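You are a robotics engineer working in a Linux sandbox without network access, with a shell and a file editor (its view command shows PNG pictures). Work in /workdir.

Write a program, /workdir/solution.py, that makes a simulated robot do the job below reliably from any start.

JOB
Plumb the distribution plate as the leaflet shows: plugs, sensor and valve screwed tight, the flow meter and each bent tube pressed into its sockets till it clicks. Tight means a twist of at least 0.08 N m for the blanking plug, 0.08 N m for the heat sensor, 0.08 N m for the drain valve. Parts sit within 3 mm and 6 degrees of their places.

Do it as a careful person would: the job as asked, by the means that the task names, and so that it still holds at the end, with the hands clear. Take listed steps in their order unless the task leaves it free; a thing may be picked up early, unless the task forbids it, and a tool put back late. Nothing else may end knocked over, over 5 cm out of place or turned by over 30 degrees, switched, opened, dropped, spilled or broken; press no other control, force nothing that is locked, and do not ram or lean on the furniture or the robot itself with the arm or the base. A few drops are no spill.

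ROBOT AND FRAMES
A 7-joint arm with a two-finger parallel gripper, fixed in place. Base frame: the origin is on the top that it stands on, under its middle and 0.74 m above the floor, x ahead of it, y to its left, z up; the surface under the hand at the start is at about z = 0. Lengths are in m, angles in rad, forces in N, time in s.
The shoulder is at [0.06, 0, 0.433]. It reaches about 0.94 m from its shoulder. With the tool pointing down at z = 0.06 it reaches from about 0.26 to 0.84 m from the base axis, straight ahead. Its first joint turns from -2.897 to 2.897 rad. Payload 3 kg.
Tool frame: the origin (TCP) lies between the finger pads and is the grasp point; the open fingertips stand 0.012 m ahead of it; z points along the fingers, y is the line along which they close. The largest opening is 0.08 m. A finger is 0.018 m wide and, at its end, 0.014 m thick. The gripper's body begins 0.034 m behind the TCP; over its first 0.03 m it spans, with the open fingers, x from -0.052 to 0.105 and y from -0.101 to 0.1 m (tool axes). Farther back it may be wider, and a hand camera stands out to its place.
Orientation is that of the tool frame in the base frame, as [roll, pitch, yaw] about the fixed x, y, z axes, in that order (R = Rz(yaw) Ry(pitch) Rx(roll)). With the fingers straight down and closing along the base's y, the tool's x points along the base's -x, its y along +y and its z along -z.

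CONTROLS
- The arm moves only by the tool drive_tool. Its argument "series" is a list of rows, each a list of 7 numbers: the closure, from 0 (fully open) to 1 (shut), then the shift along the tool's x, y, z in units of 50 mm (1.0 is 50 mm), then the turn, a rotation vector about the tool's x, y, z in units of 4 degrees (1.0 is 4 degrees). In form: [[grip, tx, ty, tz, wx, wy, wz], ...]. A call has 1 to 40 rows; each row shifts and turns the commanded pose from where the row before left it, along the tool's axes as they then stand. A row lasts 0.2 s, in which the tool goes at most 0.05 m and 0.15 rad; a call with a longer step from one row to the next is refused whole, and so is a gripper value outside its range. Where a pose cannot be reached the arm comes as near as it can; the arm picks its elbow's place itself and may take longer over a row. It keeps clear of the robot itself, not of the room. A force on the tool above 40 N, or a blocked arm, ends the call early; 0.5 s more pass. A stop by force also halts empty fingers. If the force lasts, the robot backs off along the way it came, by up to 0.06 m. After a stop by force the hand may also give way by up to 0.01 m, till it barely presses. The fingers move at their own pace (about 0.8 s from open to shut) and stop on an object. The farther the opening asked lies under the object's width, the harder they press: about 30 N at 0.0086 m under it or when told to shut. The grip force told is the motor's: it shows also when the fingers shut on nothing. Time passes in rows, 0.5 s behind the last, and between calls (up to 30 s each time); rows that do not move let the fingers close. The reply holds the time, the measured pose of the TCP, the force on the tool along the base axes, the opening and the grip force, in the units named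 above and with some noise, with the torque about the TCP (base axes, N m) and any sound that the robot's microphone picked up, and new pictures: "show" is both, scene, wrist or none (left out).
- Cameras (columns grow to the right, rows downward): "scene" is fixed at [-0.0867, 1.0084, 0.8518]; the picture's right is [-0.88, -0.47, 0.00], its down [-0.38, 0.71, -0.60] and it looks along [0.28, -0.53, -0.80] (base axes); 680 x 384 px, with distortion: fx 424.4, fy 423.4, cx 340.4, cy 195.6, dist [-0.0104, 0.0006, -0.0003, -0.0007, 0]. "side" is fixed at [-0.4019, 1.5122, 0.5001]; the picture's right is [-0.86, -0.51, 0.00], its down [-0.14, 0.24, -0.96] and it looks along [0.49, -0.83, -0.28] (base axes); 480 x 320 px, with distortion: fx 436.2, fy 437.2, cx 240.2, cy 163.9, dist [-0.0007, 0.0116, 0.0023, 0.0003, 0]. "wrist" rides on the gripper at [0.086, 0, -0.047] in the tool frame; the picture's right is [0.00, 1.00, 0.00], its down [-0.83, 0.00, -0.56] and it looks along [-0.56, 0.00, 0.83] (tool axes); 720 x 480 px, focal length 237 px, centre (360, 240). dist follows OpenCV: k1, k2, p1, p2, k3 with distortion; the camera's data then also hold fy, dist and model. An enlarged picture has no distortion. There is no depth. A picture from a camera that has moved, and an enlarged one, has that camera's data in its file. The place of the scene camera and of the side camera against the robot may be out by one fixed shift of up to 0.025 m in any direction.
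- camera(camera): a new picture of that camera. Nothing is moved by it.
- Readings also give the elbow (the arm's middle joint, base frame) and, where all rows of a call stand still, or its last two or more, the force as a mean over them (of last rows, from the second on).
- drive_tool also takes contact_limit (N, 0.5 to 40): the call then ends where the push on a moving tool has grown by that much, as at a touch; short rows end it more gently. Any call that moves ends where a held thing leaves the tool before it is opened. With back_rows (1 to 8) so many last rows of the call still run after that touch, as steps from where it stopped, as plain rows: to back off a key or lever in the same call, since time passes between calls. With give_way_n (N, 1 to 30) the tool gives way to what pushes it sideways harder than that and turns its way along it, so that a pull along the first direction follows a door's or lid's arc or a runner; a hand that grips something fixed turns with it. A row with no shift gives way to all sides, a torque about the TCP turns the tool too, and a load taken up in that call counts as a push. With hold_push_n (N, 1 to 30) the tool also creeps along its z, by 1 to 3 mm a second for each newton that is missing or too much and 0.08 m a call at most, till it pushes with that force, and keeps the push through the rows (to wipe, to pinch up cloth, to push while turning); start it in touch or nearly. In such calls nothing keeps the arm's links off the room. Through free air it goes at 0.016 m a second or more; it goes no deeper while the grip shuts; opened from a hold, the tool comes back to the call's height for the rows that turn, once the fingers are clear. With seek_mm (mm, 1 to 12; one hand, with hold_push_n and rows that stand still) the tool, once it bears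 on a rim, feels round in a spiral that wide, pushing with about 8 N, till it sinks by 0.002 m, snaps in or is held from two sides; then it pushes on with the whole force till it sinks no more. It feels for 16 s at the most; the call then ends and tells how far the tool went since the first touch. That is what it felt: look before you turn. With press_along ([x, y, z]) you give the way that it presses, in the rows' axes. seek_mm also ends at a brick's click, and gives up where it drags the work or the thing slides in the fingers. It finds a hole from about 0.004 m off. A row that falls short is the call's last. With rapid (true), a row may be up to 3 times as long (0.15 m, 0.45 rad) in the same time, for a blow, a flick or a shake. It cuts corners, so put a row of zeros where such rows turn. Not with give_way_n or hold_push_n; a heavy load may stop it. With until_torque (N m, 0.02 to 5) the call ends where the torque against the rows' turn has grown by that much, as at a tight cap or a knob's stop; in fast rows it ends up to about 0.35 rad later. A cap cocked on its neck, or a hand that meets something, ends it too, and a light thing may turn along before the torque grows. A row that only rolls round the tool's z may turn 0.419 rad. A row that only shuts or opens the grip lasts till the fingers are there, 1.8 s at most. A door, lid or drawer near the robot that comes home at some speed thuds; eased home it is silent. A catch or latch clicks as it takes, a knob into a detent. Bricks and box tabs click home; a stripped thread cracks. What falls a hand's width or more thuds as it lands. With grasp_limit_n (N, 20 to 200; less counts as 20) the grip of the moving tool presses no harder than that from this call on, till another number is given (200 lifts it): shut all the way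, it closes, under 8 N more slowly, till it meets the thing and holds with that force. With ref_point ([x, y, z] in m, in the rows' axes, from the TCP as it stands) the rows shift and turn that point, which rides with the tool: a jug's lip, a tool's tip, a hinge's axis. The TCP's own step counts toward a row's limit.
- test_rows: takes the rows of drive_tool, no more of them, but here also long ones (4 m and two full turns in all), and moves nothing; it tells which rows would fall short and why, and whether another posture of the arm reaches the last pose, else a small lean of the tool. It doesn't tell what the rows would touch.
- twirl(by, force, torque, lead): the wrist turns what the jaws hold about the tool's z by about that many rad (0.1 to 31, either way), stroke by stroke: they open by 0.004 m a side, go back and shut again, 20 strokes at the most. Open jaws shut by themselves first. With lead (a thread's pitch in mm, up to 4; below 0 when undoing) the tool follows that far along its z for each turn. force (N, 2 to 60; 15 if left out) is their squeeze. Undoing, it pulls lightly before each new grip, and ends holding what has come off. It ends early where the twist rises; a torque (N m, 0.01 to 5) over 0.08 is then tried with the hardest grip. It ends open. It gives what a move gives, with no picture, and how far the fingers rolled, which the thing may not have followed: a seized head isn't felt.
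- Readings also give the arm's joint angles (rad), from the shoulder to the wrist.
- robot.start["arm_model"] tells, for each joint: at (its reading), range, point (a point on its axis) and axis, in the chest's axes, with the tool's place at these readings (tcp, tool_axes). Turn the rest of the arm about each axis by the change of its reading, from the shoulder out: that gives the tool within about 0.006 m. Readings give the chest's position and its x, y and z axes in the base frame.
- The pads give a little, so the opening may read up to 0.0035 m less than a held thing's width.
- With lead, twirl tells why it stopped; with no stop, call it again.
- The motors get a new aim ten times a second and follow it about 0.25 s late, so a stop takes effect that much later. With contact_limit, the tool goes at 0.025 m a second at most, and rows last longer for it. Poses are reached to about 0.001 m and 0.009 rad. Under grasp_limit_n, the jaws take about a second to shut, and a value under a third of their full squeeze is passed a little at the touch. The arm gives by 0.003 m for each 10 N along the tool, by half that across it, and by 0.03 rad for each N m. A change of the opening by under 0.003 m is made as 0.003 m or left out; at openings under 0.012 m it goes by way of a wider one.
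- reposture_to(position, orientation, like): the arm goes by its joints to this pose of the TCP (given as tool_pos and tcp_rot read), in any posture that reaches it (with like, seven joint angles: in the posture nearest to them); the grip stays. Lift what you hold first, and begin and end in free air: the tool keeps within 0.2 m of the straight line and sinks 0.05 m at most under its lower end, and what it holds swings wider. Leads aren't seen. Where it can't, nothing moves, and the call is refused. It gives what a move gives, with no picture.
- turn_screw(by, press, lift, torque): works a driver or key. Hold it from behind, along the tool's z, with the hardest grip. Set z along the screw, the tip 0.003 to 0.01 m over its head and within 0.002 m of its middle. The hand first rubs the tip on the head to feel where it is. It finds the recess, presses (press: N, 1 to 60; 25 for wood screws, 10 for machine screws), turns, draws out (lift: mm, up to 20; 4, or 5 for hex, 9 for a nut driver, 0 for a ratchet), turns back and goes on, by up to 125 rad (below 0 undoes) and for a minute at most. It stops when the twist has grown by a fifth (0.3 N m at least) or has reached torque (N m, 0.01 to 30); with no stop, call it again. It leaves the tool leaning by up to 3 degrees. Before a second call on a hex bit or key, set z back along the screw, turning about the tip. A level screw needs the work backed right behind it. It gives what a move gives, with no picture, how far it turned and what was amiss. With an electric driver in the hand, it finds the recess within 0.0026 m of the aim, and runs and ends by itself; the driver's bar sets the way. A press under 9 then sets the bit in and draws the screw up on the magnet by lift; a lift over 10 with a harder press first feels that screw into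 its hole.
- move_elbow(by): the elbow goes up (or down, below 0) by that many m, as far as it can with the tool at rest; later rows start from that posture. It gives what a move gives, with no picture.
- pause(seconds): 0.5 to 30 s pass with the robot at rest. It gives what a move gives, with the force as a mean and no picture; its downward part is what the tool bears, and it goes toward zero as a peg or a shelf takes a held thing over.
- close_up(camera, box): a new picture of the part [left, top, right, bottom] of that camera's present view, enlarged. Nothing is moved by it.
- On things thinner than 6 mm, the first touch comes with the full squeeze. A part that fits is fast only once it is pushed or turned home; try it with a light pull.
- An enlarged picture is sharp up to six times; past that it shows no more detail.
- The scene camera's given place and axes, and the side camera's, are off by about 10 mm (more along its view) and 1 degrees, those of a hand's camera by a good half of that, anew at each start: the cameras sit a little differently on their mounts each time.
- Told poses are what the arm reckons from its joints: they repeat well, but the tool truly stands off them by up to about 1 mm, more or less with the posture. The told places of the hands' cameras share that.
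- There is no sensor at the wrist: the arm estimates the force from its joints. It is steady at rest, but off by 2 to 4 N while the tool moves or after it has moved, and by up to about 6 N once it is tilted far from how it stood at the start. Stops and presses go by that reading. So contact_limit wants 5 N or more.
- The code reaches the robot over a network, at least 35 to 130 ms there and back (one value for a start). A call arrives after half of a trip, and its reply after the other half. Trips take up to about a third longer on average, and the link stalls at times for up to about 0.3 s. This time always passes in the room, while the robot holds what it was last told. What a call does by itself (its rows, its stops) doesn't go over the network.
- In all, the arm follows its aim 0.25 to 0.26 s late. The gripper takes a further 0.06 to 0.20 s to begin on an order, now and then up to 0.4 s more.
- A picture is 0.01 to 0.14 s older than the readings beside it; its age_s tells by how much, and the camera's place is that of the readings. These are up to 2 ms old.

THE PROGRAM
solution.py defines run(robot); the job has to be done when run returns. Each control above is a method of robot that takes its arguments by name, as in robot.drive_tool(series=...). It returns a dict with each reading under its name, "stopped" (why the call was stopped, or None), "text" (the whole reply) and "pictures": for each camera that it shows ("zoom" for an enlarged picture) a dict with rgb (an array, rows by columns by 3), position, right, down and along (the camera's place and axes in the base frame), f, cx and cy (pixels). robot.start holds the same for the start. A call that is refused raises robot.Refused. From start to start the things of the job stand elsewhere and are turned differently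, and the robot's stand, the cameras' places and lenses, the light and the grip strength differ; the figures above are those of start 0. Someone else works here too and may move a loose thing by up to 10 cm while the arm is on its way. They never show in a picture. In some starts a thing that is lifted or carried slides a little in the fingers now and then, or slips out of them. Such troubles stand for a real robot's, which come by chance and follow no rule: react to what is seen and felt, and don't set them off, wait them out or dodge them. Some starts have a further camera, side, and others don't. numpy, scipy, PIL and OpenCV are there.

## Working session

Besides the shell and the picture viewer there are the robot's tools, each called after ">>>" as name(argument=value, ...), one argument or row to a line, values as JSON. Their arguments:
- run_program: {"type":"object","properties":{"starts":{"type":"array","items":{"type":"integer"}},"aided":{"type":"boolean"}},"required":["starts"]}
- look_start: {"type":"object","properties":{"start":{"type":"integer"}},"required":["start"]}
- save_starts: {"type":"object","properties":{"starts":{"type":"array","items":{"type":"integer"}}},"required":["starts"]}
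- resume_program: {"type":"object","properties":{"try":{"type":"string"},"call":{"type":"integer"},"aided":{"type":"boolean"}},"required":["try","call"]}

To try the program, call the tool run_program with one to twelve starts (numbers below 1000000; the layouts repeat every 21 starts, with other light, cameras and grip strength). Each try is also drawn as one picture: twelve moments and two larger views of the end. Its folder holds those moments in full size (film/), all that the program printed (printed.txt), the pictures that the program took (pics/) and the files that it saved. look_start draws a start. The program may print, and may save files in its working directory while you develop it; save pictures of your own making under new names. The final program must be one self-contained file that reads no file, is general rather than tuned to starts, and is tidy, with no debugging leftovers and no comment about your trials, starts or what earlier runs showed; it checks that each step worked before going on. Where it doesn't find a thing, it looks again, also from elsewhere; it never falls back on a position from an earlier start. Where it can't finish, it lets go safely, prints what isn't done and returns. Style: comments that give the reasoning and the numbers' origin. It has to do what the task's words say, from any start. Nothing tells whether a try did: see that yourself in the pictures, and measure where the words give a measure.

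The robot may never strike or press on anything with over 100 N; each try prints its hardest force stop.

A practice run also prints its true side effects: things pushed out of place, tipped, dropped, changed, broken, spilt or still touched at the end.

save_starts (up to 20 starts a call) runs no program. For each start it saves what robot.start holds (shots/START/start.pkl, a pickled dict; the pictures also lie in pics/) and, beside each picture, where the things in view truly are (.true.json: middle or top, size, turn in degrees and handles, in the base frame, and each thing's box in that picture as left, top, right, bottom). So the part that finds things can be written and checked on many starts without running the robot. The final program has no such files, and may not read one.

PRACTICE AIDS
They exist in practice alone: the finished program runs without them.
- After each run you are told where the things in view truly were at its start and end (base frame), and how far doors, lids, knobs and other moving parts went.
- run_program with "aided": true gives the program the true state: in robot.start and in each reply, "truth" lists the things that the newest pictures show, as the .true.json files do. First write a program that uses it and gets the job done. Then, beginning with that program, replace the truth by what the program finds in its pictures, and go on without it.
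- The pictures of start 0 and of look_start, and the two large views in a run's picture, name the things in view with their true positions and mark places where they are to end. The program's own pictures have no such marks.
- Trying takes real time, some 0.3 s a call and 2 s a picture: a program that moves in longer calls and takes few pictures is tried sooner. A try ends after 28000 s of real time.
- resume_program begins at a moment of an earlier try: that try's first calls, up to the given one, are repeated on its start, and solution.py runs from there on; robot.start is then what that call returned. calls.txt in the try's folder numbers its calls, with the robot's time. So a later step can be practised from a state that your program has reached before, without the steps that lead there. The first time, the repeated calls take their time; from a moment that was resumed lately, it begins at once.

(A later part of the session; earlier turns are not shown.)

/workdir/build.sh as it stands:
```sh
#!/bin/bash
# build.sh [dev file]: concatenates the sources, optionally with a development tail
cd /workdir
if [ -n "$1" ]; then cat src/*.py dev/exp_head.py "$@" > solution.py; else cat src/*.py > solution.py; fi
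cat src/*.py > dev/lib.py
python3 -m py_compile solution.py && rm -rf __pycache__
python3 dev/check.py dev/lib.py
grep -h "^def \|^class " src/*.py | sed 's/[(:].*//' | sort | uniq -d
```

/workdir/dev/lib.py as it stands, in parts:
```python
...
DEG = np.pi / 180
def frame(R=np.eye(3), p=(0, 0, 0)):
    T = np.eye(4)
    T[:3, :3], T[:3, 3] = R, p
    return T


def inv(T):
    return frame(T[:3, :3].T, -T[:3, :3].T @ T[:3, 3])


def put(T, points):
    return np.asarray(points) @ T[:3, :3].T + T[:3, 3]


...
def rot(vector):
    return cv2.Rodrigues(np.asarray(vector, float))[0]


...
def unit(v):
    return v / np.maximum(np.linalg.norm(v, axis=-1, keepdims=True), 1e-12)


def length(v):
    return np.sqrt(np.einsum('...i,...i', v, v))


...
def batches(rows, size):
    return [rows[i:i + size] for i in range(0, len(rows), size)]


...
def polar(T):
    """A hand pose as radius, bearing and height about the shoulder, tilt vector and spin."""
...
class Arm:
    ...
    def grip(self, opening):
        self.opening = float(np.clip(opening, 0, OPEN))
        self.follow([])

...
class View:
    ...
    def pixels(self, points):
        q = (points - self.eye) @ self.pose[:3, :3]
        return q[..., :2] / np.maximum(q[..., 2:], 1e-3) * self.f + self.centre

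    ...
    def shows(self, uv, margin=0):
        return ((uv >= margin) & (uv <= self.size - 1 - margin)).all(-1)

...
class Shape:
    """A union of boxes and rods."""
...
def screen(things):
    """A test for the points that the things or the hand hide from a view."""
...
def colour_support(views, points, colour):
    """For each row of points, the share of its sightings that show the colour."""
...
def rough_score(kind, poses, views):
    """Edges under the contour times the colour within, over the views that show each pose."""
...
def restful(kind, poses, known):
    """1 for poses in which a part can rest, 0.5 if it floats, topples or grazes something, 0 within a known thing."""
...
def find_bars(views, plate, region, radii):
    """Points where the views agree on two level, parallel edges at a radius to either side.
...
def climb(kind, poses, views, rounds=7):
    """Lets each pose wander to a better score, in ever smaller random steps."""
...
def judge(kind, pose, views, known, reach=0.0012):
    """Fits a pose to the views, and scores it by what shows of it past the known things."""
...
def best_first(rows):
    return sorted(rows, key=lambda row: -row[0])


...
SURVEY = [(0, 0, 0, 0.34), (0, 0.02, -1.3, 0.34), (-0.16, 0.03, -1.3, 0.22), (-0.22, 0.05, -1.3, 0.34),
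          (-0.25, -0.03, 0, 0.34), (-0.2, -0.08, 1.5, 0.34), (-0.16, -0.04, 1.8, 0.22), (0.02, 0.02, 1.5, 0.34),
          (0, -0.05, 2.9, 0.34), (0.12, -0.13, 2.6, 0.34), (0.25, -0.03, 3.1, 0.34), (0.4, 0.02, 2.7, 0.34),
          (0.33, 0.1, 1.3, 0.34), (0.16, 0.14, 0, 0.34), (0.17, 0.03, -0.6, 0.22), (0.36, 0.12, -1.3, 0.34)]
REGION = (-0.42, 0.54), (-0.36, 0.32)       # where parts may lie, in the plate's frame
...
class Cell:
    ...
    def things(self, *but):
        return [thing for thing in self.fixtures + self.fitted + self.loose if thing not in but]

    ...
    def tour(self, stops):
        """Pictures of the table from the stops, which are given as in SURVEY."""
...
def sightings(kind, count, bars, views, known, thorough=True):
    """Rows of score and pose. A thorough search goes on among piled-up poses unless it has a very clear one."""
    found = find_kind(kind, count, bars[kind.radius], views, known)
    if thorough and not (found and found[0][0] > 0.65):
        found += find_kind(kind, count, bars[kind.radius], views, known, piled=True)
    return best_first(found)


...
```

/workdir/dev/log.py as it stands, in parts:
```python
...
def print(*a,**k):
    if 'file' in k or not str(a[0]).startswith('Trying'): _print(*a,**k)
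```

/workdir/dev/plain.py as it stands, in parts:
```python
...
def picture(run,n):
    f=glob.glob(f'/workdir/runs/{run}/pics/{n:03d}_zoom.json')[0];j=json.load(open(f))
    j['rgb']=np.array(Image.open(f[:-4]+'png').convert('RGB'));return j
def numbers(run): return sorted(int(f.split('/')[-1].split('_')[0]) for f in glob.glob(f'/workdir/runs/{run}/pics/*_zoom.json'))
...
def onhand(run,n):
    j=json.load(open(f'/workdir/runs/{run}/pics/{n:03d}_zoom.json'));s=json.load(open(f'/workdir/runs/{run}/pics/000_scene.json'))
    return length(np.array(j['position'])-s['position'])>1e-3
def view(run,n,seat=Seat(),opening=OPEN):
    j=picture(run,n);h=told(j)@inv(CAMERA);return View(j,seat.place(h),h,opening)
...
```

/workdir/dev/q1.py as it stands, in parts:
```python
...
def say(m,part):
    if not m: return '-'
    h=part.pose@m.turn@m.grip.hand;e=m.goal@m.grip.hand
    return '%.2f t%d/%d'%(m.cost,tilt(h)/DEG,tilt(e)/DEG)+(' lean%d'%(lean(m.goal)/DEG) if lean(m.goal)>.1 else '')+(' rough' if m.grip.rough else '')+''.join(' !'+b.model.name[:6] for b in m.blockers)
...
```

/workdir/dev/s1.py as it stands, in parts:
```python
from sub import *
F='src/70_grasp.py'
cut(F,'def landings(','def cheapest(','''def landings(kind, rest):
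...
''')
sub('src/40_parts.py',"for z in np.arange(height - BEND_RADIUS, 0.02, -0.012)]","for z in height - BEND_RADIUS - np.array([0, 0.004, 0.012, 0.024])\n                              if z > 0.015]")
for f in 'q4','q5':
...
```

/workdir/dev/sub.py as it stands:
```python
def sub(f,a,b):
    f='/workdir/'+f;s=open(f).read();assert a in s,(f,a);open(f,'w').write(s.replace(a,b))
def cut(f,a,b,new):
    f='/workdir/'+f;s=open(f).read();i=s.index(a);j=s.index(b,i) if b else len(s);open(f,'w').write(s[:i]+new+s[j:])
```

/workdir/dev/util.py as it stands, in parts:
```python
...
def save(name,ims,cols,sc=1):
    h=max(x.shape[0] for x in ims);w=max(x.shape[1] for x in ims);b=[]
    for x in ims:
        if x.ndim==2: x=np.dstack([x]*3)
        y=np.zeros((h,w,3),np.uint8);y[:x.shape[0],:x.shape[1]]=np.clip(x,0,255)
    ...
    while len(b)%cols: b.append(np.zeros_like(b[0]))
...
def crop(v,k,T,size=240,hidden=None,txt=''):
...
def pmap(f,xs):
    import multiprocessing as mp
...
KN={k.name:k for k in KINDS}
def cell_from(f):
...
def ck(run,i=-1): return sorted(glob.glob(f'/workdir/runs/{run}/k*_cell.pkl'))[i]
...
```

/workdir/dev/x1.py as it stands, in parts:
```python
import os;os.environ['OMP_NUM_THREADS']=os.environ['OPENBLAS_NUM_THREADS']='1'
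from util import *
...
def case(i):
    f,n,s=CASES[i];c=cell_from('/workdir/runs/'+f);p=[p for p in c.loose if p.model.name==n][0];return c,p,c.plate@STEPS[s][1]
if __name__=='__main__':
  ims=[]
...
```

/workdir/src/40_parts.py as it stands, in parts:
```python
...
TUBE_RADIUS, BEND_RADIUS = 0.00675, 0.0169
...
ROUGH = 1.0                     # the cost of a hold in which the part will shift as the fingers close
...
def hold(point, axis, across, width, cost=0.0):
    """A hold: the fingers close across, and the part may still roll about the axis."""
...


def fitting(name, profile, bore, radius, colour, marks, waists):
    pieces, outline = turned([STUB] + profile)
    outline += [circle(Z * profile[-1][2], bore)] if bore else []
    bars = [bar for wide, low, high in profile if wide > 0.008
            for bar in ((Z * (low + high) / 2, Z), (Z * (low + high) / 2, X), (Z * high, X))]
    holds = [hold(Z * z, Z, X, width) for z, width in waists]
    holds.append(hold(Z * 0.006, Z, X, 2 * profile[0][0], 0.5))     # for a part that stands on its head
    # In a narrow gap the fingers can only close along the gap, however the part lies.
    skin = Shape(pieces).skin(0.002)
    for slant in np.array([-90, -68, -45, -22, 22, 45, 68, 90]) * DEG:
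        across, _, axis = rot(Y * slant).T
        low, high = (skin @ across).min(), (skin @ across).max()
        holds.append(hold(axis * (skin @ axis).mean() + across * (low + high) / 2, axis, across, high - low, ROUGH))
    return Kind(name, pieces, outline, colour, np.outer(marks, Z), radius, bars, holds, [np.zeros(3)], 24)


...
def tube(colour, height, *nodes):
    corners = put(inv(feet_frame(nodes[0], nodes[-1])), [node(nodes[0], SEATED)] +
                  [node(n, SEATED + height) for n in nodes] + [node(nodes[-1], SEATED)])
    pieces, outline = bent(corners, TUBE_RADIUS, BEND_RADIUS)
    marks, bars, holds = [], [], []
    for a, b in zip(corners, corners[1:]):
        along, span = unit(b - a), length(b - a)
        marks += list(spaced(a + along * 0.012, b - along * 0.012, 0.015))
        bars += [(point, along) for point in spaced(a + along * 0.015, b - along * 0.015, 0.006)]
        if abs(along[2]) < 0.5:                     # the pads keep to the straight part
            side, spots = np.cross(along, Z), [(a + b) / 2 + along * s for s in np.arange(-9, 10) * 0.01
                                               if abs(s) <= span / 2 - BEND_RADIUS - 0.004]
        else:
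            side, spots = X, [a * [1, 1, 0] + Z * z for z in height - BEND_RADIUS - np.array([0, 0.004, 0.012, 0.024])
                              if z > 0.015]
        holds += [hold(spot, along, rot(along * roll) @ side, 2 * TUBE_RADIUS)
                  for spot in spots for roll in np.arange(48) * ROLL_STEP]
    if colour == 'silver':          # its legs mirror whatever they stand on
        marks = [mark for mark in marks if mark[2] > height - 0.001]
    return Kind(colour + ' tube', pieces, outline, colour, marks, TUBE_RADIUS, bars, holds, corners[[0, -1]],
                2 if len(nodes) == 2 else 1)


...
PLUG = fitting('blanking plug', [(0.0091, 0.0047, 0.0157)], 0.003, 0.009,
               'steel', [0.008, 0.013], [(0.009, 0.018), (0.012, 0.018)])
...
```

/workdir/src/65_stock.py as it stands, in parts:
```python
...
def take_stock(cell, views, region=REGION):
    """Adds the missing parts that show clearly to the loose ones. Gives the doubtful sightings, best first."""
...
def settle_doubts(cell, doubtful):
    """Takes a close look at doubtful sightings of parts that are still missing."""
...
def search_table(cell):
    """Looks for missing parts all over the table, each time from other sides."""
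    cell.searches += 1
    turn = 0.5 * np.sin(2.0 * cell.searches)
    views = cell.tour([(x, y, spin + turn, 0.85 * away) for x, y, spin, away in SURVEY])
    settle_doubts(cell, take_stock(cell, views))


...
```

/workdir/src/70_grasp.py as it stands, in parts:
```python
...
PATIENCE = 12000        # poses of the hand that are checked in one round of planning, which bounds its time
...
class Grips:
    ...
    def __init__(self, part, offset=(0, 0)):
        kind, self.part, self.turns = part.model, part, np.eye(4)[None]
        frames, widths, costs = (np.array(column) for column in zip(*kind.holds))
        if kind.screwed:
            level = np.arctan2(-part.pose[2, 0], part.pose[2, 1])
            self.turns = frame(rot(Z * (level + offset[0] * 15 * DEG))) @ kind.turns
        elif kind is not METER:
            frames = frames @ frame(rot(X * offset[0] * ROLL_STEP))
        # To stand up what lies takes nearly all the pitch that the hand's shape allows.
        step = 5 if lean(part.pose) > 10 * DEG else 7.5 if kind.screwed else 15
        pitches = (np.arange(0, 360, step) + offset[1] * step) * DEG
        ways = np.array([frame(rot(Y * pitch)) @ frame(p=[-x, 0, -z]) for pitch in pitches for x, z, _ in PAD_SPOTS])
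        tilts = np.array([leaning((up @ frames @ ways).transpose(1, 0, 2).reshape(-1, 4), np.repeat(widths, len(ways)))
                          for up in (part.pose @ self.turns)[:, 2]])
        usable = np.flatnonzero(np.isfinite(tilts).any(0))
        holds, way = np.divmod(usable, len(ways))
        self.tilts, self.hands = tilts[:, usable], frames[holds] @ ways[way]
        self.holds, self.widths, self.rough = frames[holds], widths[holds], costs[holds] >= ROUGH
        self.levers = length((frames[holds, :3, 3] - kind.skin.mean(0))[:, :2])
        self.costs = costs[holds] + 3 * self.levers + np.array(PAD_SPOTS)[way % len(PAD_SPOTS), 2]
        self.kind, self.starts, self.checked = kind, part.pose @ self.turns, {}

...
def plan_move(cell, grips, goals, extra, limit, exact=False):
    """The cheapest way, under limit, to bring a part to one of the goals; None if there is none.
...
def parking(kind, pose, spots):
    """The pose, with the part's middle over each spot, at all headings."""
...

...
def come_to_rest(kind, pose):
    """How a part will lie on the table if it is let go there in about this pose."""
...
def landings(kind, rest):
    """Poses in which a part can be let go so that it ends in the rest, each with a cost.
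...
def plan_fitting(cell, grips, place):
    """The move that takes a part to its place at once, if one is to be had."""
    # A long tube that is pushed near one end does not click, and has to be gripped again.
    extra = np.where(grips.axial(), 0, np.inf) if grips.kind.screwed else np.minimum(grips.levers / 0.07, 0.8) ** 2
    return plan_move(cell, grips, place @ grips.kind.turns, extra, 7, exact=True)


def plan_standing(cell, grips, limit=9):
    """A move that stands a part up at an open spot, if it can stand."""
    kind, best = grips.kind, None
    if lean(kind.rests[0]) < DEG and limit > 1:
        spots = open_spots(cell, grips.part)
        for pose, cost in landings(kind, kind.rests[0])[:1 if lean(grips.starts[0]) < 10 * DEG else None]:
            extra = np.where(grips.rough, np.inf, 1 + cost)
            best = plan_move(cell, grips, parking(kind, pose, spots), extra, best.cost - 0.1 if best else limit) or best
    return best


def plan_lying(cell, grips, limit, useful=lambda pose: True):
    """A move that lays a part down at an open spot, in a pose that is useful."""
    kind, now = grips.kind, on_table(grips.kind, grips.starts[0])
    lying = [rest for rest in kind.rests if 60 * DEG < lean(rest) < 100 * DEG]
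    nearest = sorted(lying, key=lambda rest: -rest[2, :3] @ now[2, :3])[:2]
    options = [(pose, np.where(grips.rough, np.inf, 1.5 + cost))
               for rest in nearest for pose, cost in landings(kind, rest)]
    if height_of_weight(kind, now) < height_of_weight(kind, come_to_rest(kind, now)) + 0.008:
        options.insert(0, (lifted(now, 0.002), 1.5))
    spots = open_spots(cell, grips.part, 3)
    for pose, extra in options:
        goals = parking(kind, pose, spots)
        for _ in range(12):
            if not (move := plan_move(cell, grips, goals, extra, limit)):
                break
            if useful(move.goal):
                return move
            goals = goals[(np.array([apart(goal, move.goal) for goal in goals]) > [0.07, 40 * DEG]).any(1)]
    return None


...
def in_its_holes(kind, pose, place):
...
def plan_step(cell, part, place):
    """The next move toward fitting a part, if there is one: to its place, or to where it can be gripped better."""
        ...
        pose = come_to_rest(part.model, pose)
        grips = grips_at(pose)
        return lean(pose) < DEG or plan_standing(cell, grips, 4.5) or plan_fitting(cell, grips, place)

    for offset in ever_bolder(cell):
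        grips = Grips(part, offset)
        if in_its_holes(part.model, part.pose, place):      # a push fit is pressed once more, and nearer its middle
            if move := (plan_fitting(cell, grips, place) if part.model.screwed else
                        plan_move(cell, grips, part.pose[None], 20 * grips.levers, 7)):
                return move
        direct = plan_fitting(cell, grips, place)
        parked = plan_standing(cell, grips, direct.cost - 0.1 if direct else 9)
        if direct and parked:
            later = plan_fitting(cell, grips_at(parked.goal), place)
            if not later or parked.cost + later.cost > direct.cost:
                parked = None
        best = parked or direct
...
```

View /workdir/pics/m.png

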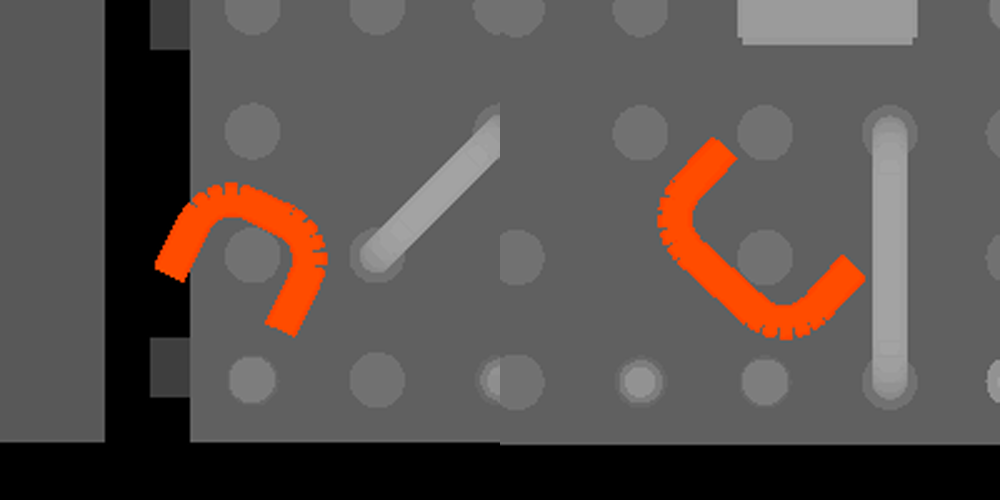

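```bash
cd /workdir; cp -r src dev/keep/src_v2; grep -n -A32 "^def bent" src/35_shape.py; cd dev; cat > /tmp/ed.py <<'E'
from sub import *
sub('40_parts.py','''    if colour == 'silver':          # its legs''','''    # For a tube that lies round a socket: by the very ends of its legs, by its bends, or across both legs.
    for a, b, c in corners[:3], corners[:-4:-1]:
        up, level = unit(b - a), unit(c - b)
        spots = [(a + up * z, up, level) for z in (0.002, 0.007, 0.012)]
        spots += [(b + BEND_RADIUS * ((1 - np.cos(turn)) * level - (1 - np.sin(turn)) * up),
                   np.cos(turn) * up + np.sin(turn) * level, np.cos(turn) * level - np.sin(turn) * up)
                  for turn in np.array([22, 45, 68]) * DEG]
        holds += [hold(spot, along, rot(along * roll) @ across * side, 2 * TUBE_RADIUS + 0.001, ROUGH)
                  for spot, along, across in spots for roll in np.arange(-2, 3) * 15 * DEG for side in (1, -1)]
    if colour == 'silver':          # its legs''')
sub('70_grasp.py','''    return plan_move(cell, grips, place @ grips.kind.turns, extra, 7, exact=True)''','''    return plan_move(cell, grips, place @ grips.kind.turns, np.where(grips.rough, np.inf, extra), 7, exact=True)''')
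E
PYTHONPATH=. python3 /tmp/ed.py; cd ..; ./build.sh; cd dev; cat > x2.py <<'E'
from x1 import *
from q1 import say
def one(i):
    c,p,pl=case(i);o=[]
    for n in range(5):
        t=time.time();m=plan_step(c,p,pl);o.append('%s %s (%ds, %d, %.1f)'%(say(m,p),m and (m.grip.hold[:3,3]*1e3).round(),time.time()-t,PATIENCE-c.patience,c.caution))
        if not m or in_its_holes(p.model,m.goal,pl): break
        if m.blockers:
            for b in m.blockers: c.loose.remove(b)
        p.pose=come_to_rest(p.model,m.goal)
    return '%d '%i+' | '.join(o)
for r in pmap(one,range(2)): print(r,flush=True)
E
time python3 x2.py
```

```text
129:def bent(corners, radius, bend):
130-    """Pieces and outline of a tube along right-angled corners, which are rounded with the bend's radius."""
131-    path = [corners[0]]
132-    for before, corner, after in zip(corners, corners[1:], corners[2:]):
133-        u, v = unit(corner - before), unit(after - corner)
134-        path += [corner + bend * (v - u + u * np.sin(a) - v * np.cos(a)) for a in np.linspace(0, np.pi / 2, 6)]
135-    path.append(corners[-1])
136-    spans = list(zip(path, path[1:]))
137-    return ([rod(a, b, radius) for a, b in spans],
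138-            [straight(a, b, radius) for a, b in spans] + [circle(path[0], radius), circle(path[-1], radius)])
139-
140-
141-def fingers(opening):
142-    """The two fingers in the tool frame: the tip as described, the slanting root as it shows in pictures."""
143-    pieces = []
144-    for side in 1, -1:
145-        T = frame(rot(Z * np.pi * (side < 0)), Y * side * opening / 2)
146-        pieces += [box([-0.009, 0, -0.007], [0.009, 0.014, 0.012], T),
147-                   box([-0.0105, -0.006, -0.021], [0.0105, 0.006, 0], T @ frame(rot(X * 0.5), [0, 0.011, -0.005])),
148-                   box([-0.0105, 0.012, -0.034], [0.0105, 0.027, -0.021], T)]
149-    return pieces
150-
151-
152-# The hand's body, the box on its back, the camera with its bracket, and the wrist.
153-PALM = [box([-0.02, -0.102, -0.11], [0.02, 0.102, -0.034]), box([-0.032, -0.08, -0.11], [0.032, 0.08, -0.06]),
154-        box([-0.053, -0.016, -0.09], [-0.02, 0.016, -0.043]),
155-        box([-0.014, -0.014, -0.027], [0.014, 0.014, -0.001], CAMERA),
156-        box([0.02, -0.014, -0.1], [0.1, 0.014, -0.065]), rod([0, 0, -0.11], [0, 0, -0.16], 0.046),
157-        rod([0, 0, -0.16], [0, 0, -0.3], 0.058)]
0 - None (66s, 1720, 0.2)
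1 - None (126s, 3895, 0.2)Traceback (most recent call last):
  File "/tmp/ed.py", line 2, in <module>
    sub('40_parts.py','''    if colour == 'silver':          # its legs''','''    # For a tube that lies round a socket: by the very ends of its legs, by its bends, or across both legs.
    ~~~^^^^^^^^^^^^^^^^^^^^^^^^^^^^^^^^^^^^^^^^^^^^^^^^^^^^^^^^^^^^^^^^^^^^^^^^^^^^^^^^^^^^^^^^^^^^^^^^^^^^^^^^^^^^^^^^^^^^^^^^^^^^^^^^^^^^^^^^^^^^^^^^^^^^^^^^^^^^^^^^^^^^^^^^^^^^^^^^^^
        for a, b, c in corners[:3], corners[:-4:-1]:
        ^^^^^^^^^^^^^^^^^^^^^^^^^^^^^^^^^^^^^^^^^^^^
    ...<6 lines>...
                      for spot, along, across in spots for roll in np.arange(-2, 3) * 15 * DEG for side in (1, -1)]
                      ^^^^^^^^^^^^^^^^^^^^^^^^^^^^^^^^^^^^^^^^^^^^^^^^^^^^^^^^^^^^^^^^^^^^^^^^^^^^^^^^^^^^^^^^^^^^^
        if colour == 'silver':          # its legs''')
        ^^^^^^^^^^^^^^^^^^^^^^^^^^^^^^^^^^^^^^^^^^^^^^
  File "/workdir/dev/sub.py", line 2, in sub
    f='/workdir/'+f;s=open(f).read();assert a in s,(f,a);open(f,'w').write(s.replace(a,b))
                      ~~~~^^^
FileNotFoundError: [Errno 2] No such file or directory: '/workdir/40_parts.py'

real	2m7.076s
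user	3m1.619s
sys	0m9.719s
```

```bash
cd /workdir/dev; cat > /tmp/ed.py <<'E'
from sub import *
sub('src/40_parts.py','''    if colour == 'silver':          # its legs''','''    # A tube that lies round a socket can only be taken by the very ends of its legs, or by its bends.
    skin = Shape(pieces).skin(0.002)
    for a, b, c in corners[:3], corners[:-4:-1]:
        up, level = unit(b - a), unit(c - b)
        spots = [(a + up * z, up, level) for z in (0.002, 0.007, 0.012)]
        spots += [(b + BEND_RADIUS * ((1 - np.cos(turn)) * level - (1 - np.sin(turn)) * up),
                   np.cos(turn) * up + np.sin(turn) * level, np.cos(turn) * level - np.sin(turn) * up)
                  for turn in np.array([22, 45, 68]) * DEG]
        for spot, along, across in spots:
            between_pads = skin[(length(skin - spot) < 0.018) & (abs((skin - spot) @ along) < 0.009)]
            holds += [rough_hold(between_pads, along, rot(along * roll) @ across)
                      for roll in np.r_[-30:31:15, 150:211:15] * DEG]
    if colour == 'silver':          # its legs''')
sub('src/40_parts.py','''def fitting(name''','''def rough_hold(points, axis, across):
    """The hold of fingers that close across on the points, wherever they meet them."""
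    low, high = (points @ across).min(), (points @ across).max()
    middle = points.mean(0)
    return hold(middle + across * ((low + high) / 2 - middle @ across), axis, across, high - low, ROUGH)


def fitting(name''')
sub('src/40_parts.py','''        low, high = (skin @ across).min(), (skin @ across).max()
        holds.append(hold(axis * (skin @ axis).mean() + across * (low + high) / 2, axis, across, high - low, ROUGH))
''','''        holds.append(rough_hold(skin, axis, across))
''')
sub('src/70_grasp.py','''    return plan_move(cell, grips, place @ grips.kind.turns, extra, 7, exact=True)''','''    return plan_move(cell, grips, place @ grips.kind.turns, np.where(grips.rough, np.inf, extra), 7, exact=True)''')
E
PYTHONPATH=. python3 /tmp/ed.py; cd ..; ./build.sh; cd dev; python3 -c "
from util import *
for h in KN['red tube'].holds[-120::10]: print(h[0][:3,3]*1e3,h[1]*1e3)
print(PLUG.holds[-1][0][:3,3]*1e3)
"; time python3 x2.py
```

```text
[-25.     0.     4.01] 13.436994890262692
[-25.     0.     6.82] 13.436994890262692
[-25.    0.   11.7] 13.436994890262692
[-21.77  -0.35  29.09] 17.297981724348674
[-18.48  -0.22  33.78] 17.147943937728108
[-13.74  -0.34  37.09] 17.29798172434867
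[25.   -0.    4.01] 13.43699489026269
[25.   -0.    6.82] 13.43699489026269
[25.  -0.  11.7] 13.43699489026269
[21.77  0.35 29.09] 17.297981724348674
[18.48  0.22 33.78] 17.147943937728108
[13.74  0.34 37.09] 17.29798172434867
[ 0.   -0.    7.85]
0 2.94 t0/0 lean89 rough [25.  0.  4.] (1s, 556, 1.0) | 3.28 t49/34 lean5 [25.  0. 19.] (0s, 72, 1.0) | 0.09 t0/0 [ 0.  0. 40.] (0s, 14, 1.0)
1 3.17 t11/11 lean88 rough [-24.   0.  37.] (36s, 1224, 0.2) | 3.20 t49/34 lean5 [-35.   0.  19.] (0s, 62, 1.0) | 0.09 t0/0 [-0.  0. 40.] (0s, 58, 1.0)
real	0m38.354s
user	0m38.496s
sys	0m2.209s
```

```bash
cd /workdir/dev; cat > /tmp/ed.py <<'E'
from sub import *
sub('src/70_grasp.py','''np.where(grips.rough, np.inf, extra), 7, exact=True)''','''grips.firm + extra, 7, exact=True)''')
sub('src/70_grasp.py','''            extra = np.where(grips.rough, np.inf, 1 + cost)
            best = plan_move(cell, grips, parking(kind, pose, spots), extra, best.cost - 0.1 if best else limit) or best
''','''            limit = best.cost - 0.1 if best else limit
            best = plan_move(cell, grips, parking(kind, pose, spots), grips.firm + 1 + cost, limit) or best
''')
sub('src/70_grasp.py','''    options = [(pose, np.where(grips.rough, np.inf, 1.5 + cost))
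               for rest in nearest for pose, cost in landings(kind, rest)]
''','''    options = [(pose, grips.firm + 1.5 + cost) for rest in nearest for pose, cost in landings(kind, rest)]
''')
sub('src/70_grasp.py','''part.pose[None], 20 * grips.levers, 7)''','''part.pose[None], grips.firm + 20 * grips.levers, 7)''')
sub('src/70_grasp.py','''        self.levers = length(''','''        self.firm = np.where(self.rough, np.inf, 0)         # a cost that leaves only holds in which nothing shifts
        self.levers = length(''')
E
PYTHONPATH=. python3 /tmp/ed.py; cd ..; ./build.sh; grep -n "orange\|EXC\|search" runs/041_start53/log.txt | tail -22 | cut -c1-220; cd dev; python3 -c "
from util import *
c=cell_from(ck('041_start53'))
print(put(inv(c.plate),[0.205,-0.561,0.031]), polar(c.plate), [put(inv(c.plate),f.pose[:3,3]) for f in c.fixtures])
"; cat ../start0/pics/000_scene.true.json 2>/dev/null | head -c 1500
```

```text
216:1821 1500 search red [0.34 0.2  0.14]
217:1839 1516 stock ['green', 'orange', 'gold', 'silver', 'red'] doubt []
249:2062 1731 EXC call 1181 dropped | advance lift_off _drop
250:2062 1731 search green [0.66 0.34 0.03]
251:2093 1744 stock ['orange', 'gold', 'silver', 'green'] doubt []
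267:2257 1880 EXC call 1285 dropped | advance lower_in carry_to _drop
268:2257 1880 search gold [0.39 0.08 0.06]
269:2288 1896 stock ['orange', 'silver', 'gold'] doubt []
282:2386 1979 EXC call 1341 dropped | advance lift_off _drop
283:2386 1979 search silver [0.7  0.37 0.03]
284:2439 1996 stock ['orange', 'silver'] doubt []
295:2568 2114 inspect orange 0.83 [ 270.65 -252.85    8.88] lean 69 err [ 1.  -1.2  3.1] tilt 68.7/65
296:2586 2114 plan orange 1.62 t50/19 hold [-56.   0.  63.] True
300:2629 2153 DROP orange hop [ 387.9 -299.3  344.6] plate [343.04 265.75 344.82]
302:2634 2158 EXC call 1439 dropped | advance lower_in carry_to carry_to travel cross_over hop _drop
303:2634 2158 search orange [ 0.42 -0.25  0.28]
306:2668 2173 search table
307:2757 2231 stock [] doubt ['orange']
309:2787 2261 inspect orange 0.12 [142.11 359.11  39.56] lean 91 err [-67.5 923.1  27.9] tilt 91.3/90
310:2787 2261 search table
313:2859 2316 search table
316:2931 2385 search table
[0.66 0.32 0.03] [ 0.4   0.33 -0.   -1.67  2.66  3.81] [array([ 0.4 , -0.22,  0.  ]), array([-0.,  0.,  0.]), array([-0.,  0.,  0.]), array([0.  , 0.21, 0.  ]), array([-0.28,  0.01, -0.  ]), array([ 0.28,  0.05, -0.  ]), array([ 0.28, -0.08,  0.  ])]
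```

View /workdir/runs/041_start53/film.png

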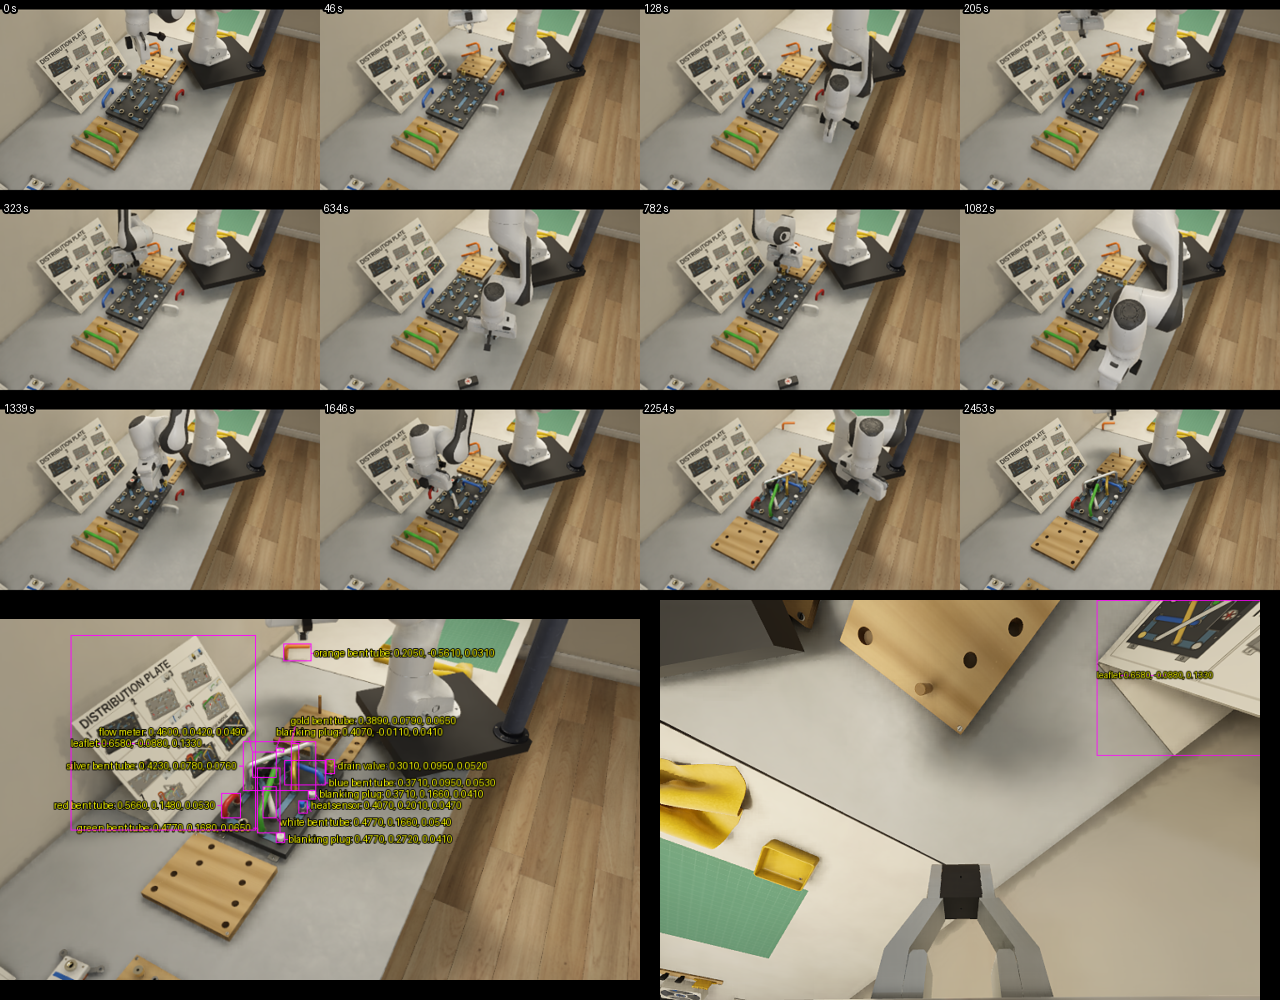

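```bash
cd /workdir/dev; cat > /tmp/ed.py <<'E'
from sub import *
sub('src/65_stock.py','''    """Looks for missing parts all over the table, each time from other sides."""
    cell.searches += 1
    turn = 0.5 * np.sin(2.0 * cell.searches)
    views = cell.tour([(x, y, spin + turn, 0.85 * away) for x, y, spin, away in SURVEY])
    settle_doubts(cell, take_stock(cell, views))
''','''    """Looks for missing parts all over the table, each time from other sides, and every second time farther out."""
    cell.searches += 1
    turn, spread = 0.5 * np.sin(2.0 * cell.searches), 1 if cell.searches % 2 else 1.4
    views = cell.tour([(x * spread, y * spread, spin + turn, 0.85 * away) for x, y, spin, away in SURVEY])
    settle_doubts(cell, take_stock(cell, views, np.multiply(REGION, spread)))
''')
E
PYTHONPATH=. python3 /tmp/ed.py; cd ..; ./build.sh; sed -n 1,200p runs/041_start57/log.txt | grep -n "plug\|EXC\|search\|truth" | cut -c1-200 | sed -n 8,50p; ls -t dev/*.py | head -8; cat dev/$(ls -t dev | grep '^m[0-9].py' | head -1)
```

```text
13: 162  108 search plug [ 0.58 -0.2   0.06]
14: 192  123 stock ['green', 'red', 'orange', 'blue', 'gold', 'meter', 'white', 'silver', 'sensor', 'plug', 'plug', 'valve', 'plug'] doubt []
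15: 192  123   truth []
16: 209  132 inspect plug 0.78 [ 580.27 -194.9    40.56] lean 0 err [ 0.3  0.1 -0.4] tilt 0.0/0
17: 211  132 plan plug 0.26 t0/0 hold [ 0.  0. 12.] True
24: 304  191 inspect plug 0.69 [ 181.8  -526.1     7.85] lean 0 err [ 0.8 -0.1 -0.1] tilt 0.0/0
25: 305  191 plan plug 0.45 t0/0 hold [ 0.  0. 12.] True
28: 320  202 EXC call 152 the blanking plug has been moved | advance take last_look
30: 345  220 inspect plug 0.73 [ 132.91 -502.1     7.85] lean 0 err [-0.1 -0.1 -0.1] tilt 0.0/0
31: 346  220 plan plug 0.26 t0/0 hold [ 0.  0. 12.] True
34: 370  241 DROP plug hop [ 419.5 -237.4  133.1] plate [ 35.96 -32.56 133.1 ]
35: 376  246 EXC call 186 dropped | advance lower_in carry_to carry_to travel cross_over hop _drop
36: 376  246 search plug [ 0.42 -0.24  0.11]
38: 406  261 stock ['green', 'red', 'orange', 'blue', 'gold', 'meter', 'white', 'silver', 'sensor', 'plug'] doubt ['plug', 'valve', 'valve', 'plug', 'valve', 'valve', 'plug']
39: 406  261   truth [([280.0, -199.0, 10.0], 23), ([318.0, -68.0, 9.0], 90), ([580.0, -195.0, 41.0], 0), ([278.0, -234.0, 10.0], 90)]
40: 426  277 inspect plug 0.21 [ 528.93 -342.86   45.68] lean 24 err [ -51.1 -147.9    4.7] tilt 24.1/0
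44: 465  306 inspect plug 0.34 [ 331.84 -293.97   42.  ] lean 39 err [ 51.8 -95.   32. ] tilt 38.6/23
46: 482  317 inspect plug 0.20 [ 481.88 -295.35   35.68] lean 4 err [ -98.1 -100.4   -5.3] tilt 4.4/0
47: 482  317 search table
48: 568  362 stock ['green', 'red', 'orange', 'blue', 'gold', 'meter', 'white', 'silver', 'sensor', 'plug', 'valve'] doubt ['plug', 'plug', 'plug']
49: 568  362   truth [([280.0, -199.0, 10.0], 23), ([318.0, -68.0, 9.0], 90), ([580.0, -195.0, 41.0], 0)]
50: 598  390 inspect plug 0.23 [ 619.96 -480.55   29.57] lean 125 err [  40.  -285.5  -11.4] tilt 124.5/0
51: 619  408 inspect plug 0.26 [ 540.01 -501.21   53.55] lean 8 err [ -40.  -306.2   12.5] tilt 7.8/0
52: 640  423 inspect plug 0.23 [ 424.88 -484.37   18.89] lean 3 err [ 144.9 -285.4    8.9] tilt 3.2/23
53: 640  423 search table
54: 713  471 stock ['green', 'red', 'orange', 'blue', 'gold', 'meter', 'white', 'silver', 'sensor', 'plug', 'valve'] doubt ['plug', 'plug', 'plug']
55: 713  471   truth [([280.0, -199.0, 10.0], 23), ([318.0, -68.0, 9.0], 90), ([580.0, -195.0, 41.0], 0)]
56: 733  490 inspect plug 0.26 [ 384.08 -514.2    84.48] lean 130 err [ 104.1 -315.2   74.5] tilt 129.8/23
57: 748  503 inspect plug 0.23 [ 355.51 -515.47   82.58] lean 35 err [  75.5 -316.5   72.6] tilt 35.3/23
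58: 763  518 inspect plug 0.20 [ 338.51 -516.89   82.64] lean 141 err [  58.5 -317.9   72.6] tilt 141.0/23
59: 763  518 search table
60: 832  566 stock ['green', 'red', 'orange', 'blue', 'gold', 'meter', 'white', 'silver', 'sensor', 'plug', 'valve'] doubt ['plug', 'plug', 'plug']
61: 832  566   truth [([280.0, -199.0, 10.0], 23), ([318.0, -68.0, 9.0], 90), ([580.0, -195.0, 41.0], 0)]
62: 856  592 inspect plug 0.20 [ 565.85 -510.49   82.18] lean 62 err [ -14.2 -315.5   41.2] tilt 61.7/0
63: 874  607 inspect plug 0.25 [ 323.52 -517.21   87.67] lean 117 err [  43.5 -318.2   77.7] tilt 117.3/23
64: 891  622 inspect plug 0.19 [ 353.91 -516.73   84.26] lean 128 err [  73.9 -317.7   74.3] tilt 128.3/23
65: 905  638 inspect plug 0.66 [ 280.67 -198.76   10.1 ] lean 18 err [0.7 0.2 0.1] tilt 17.7/23
66: 909  638 plan plug 1.63 t17/0 hold [ 0.  0. 12.] !drain  True
70: 986  653 plan plug 1.85 t10/24 hold [ 0.  0. 12.] BOLD False
79:1050  733 inspect plug 0.70 [ -23.51 -456.81    7.85] lean 0 err [ 0.5  0.2 -0.1] tilt 0.0/0
80:1051  733 plan plug 0.26 t0/0 hold [ 0.  0. 12.] True
86:1110  789 inspect plug 0.28 [ 323.52 -517.21   87.67] lean 117 err [-106.5 -322.2   46.7] tilt 117.3/0
87:1110  789 EXC call 593 the blanking plug is not where it was | advance first_move locate
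dev/lib.py
dev/x2.py
dev/x1.py
dev/m8.py
dev/log.py
dev/m7.py
dev/m6.py
dev/m5.py
from plain import *
import lib
R='041_start57';ks=sorted(glob.glob(f'/workdir/runs/{R}/k*_cell.pkl'));print([k[-14:-9] for k in ks][:12])
c=cell_from(ks[2]);c=c[-1] if isinstance(c,tuple) else c
P=np.array([.318,-.068,.009]);ims=[]
ns=[n for n in numbers(R) if onhand(R,n)];V={}
for n in ns[20:110]:
    v=view(R,n,c.seat)
    if v.shows(v.pixels(P),10):
        V[n]=v;ims.append(crop(v,SENSOR,frame(p=P-Z*.014),200,hidden=lambda p,v:np.ones(len(p),bool),txt='%d %.2f'%(n,length(v.eye-P))))
save('a57',ims[:28],7);print(list(V))
```

```bash
cd /workdir/dev; cat > x3.py <<'E'
import os;os.environ['OMP_NUM_THREADS']=os.environ['OPENBLAS_NUM_THREADS']='1'
from plain import *
R='041_start57';ks=sorted(glob.glob(f'/workdir/runs/{R}/k*_cell.pkl'));print([k[-14:-9] for k in ks][:12])
P=np.array([.318,-.068,.009])
ns=[n for n in numbers(R) if onhand(R,n)]
c=cell_from(ks[3]);print([(p.model.name,put(p.pose,p.model.middle).round(3)) for p in c.loose if p.model is PLUG or 'red' in p.model.name],len(c.fitted))
wide=[n for n in ns if abs(picture(R,n)['f']-354.9)<1 and n>186 and n<480]
print(wide)
def one(group):
    V=[view(R,n,c.seat) for n in group];t=time.time()
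    if not any(v.shows(v.pixels(P),5) for v in V): return None
    bars=find_bars(V,c.plate,REGION,[PLUG.radius])
    f=sightings(PLUG,1,bars,V,c.things(),False)
    return group,'%.0fs'%(time.time()-t),[('%.2f'%s,'HIT' if length(put(T,PLUG.middle)-P)<.012 else round(length(put(T,PLUG.middle)-P),2)) for s,T in f[:4]]
if __name__=='__main__':
  for r in pmap(one,[[n] for n in wide[:37]]+batches(wide[:37],2)):
    if r: print(r,flush=True)
E
time python3 x3.py 2>&1 | sed 's/np.float64//g'
```

```text
['k0052', 'k0090', 'k0134', 'k0152', 'k0488', 'k0535', 'k0581', 'k0717', 'k0732', 'k0847', 'k1051', 'k1092']
[('red tube', array([ 0.33, -0.09,  0.02])), ('blanking plug', array([ 0.28, -0.2 ,  0.01])), ('blanking plug', array([ 0.18, -0.53,  0.01]))] 1
[217, 219, 222, 224, 226, 264, 266, 270, 274, 276, 278, 282, 287, 289, 291, 293, 295, 297, 299, 304, 308, 366, 368, 372, 376, 378, 381, 385, 389, 391, 393, 395, 397, 399, 401, 405, 410, 447, 449, 453, 457, 459, 461, 465, 469, 471, 473, 475, 478]
([217], '3s', [('0.72', (0.29)), ('0.70', (0.13)), ('0.57', (0.21)), ('0.55', (0.15))])
([222], '3s', [('0.58', (0.25)), ('0.57', (0.21)), ('0.53', (0.32))])
([224], '3s', [('0.72', (0.29)), ('0.65', (0.23)), ('0.63', (0.28)), ('0.58', (0.35))])
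([226], '3s', [('0.74', (0.29)), ('0.65', (0.14)), ('0.62', (0.24)), ('0.59', (0.21))])
([278], '3s', [('0.75', (0.3)), ('0.62', (0.32))])
([287], '3s', [('0.65', (0.29)), ('0.64', (0.28))])
([289], '3s', [('0.74', (0.29)), ('0.66', (0.32))])
([291], '3s', [('0.65', (0.15)), ('0.58', (0.24)), ('0.57', (0.27))])
([293], '3s', [('0.45', (0.14)), ('0.29', (0.23)), ('0.28', (0.41))])
([368], '3s', [('0.70', (0.14)), ('0.62', (0.18)), ('0.58', (0.26))])
([389], '3s', [('0.68', (0.29)), ('0.60', (0.32)), ('0.56', (0.25)), ('0.53', (0.3))])
([391], '3s', [('0.62', (0.24)), ('0.61', (0.26)), ('0.59', (0.35)), ('0.54', (0.28))])
([393], '3s', [('0.54', (0.14)), ('0.36', (0.2)), ('0.27', (0.26))])
([217, 219], '3s', [('0.78', (0.29)), ('0.51', (0.14)), ('0.46', (0.27))])
([222, 224], '3s', [('0.46', (0.14)), ('0.36', (0.23))])
([226, 264], '3s', [('0.66', (0.14)), ('0.66', (0.29))])
([278, 282], '3s', [('0.48', (0.32)), ('0.41', (0.36)), ('0.35', (0.04)), ('0.32', (0.37))])
([287, 289], '3s', [('0.47', (0.29)), ('0.41', (0.24)), ('0.38', (0.29)), ('0.22', (0.32))])
([291, 293], '3s', [('0.37', (0.17)), ('0.36', (0.28))])
([368, 372], '3s', [('0.71', (0.14)), ('0.63', (0.17)), ('0.57', (0.25))])
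([389, 391], '3s', [('0.74', (0.29)), ('0.47', (0.32)), ('0.35', (0.25))])
([393, 395], '3s', [('0.42', (0.17)), ('0.36', (0.28))])
real	0m40.051s
user	1m11.888s
sys	0m0.614s
```

```bash
cd /workdir/dev; cat > x4.py <<'E'
from x3 import *
groups=[[217,219,222,224,226],wide[5:21],wide[21:37]]
for g in groups:
    V=[view(R,n,c.seat) for n in g]
    poses=np.array([frame(rot(Z*a*DEG),P)@frame(rot(Y*np.pi/2))@frame(p=-PLUG.middle) for a in range(0,360,15)])
    s=rough_score(PLUG,poses,V);poses,s2=climb(PLUG,poses,V)
    J=best_first([judge(PLUG,T,V,c.things()) for T in poses[np.argsort(-s2)[:6]]])
    T=J[0][1];print('rough',s.max(),s2.max(),'judge',[round(j[0],2) for j in J],put(T,PLUG.middle),'colour',colour_support(V,put(T,PLUG.marks)[None],'steel'),'rest',restful(PLUG,T[None],c.things()))
    b=find_bars(V,c.plate,REGION,[PLUG.radius])[PLUG.radius];d=length(b[0]-P);k=np.argsort(d)[:4];print(' bars',d[k],b[2][k],'rank',[(b[2]>x).sum() for x in b[2][k]],len(d))
    if g is groups[0]:
        ims=[crop(v,PLUG,T,240,screen(c.things())) for v in V if v.shows(v.pixels(P),5)]
    else: ims+=[crop(v,PLUG,T,240,screen(c.things())) for v in V if v.shows(v.pixels(P),5)]
save('m',ims,5)
E
python3 x4.py 2>&1 | sed 's/np.float64//g' | tail -6
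```

```text
rough 0.03390387634979529 0.12226513162145239 judge [(0.13), (0.13), (0.08), (0.08), (0.06), (0.06)] [ 0.31 -0.07  0.01] colour [0.6] rest [0.81]
 bars [0.01 0.01 0.01 0.01] [0.17 0.14 0.14 0.2 ] rank [np.int64(1521), np.int64(2332), np.int64(2332), np.int64(1097)] 8246
rough 0.044359655063076465 0.09987888815409364 judge [(0.2), (0.18), (0.17), (0.16), (0.14), (0.13)] [ 0.32 -0.07  0.01] colour [0.37] rest [0.82]
 bars [0.   0.01 0.01 0.02] [0.21 0.2  0.22 0.06] rank [np.int64(737), np.int64(1007), np.int64(610), np.int64(9974)] 10495
rough 0.10958451933383376 0.13346193795976136 judge [(0.24), (0.23), (0.2), (0.2), (0.19), (0.18)] [ 0.32 -0.07  0.01] colour [0.49] rest [0.78]
 bars [0.01 0.01 0.01 0.01] [0.24 0.2  0.18 0.24] rank [np.int64(576), np.int64(1014), np.int64(1420), np.int64(530)] 12040
```

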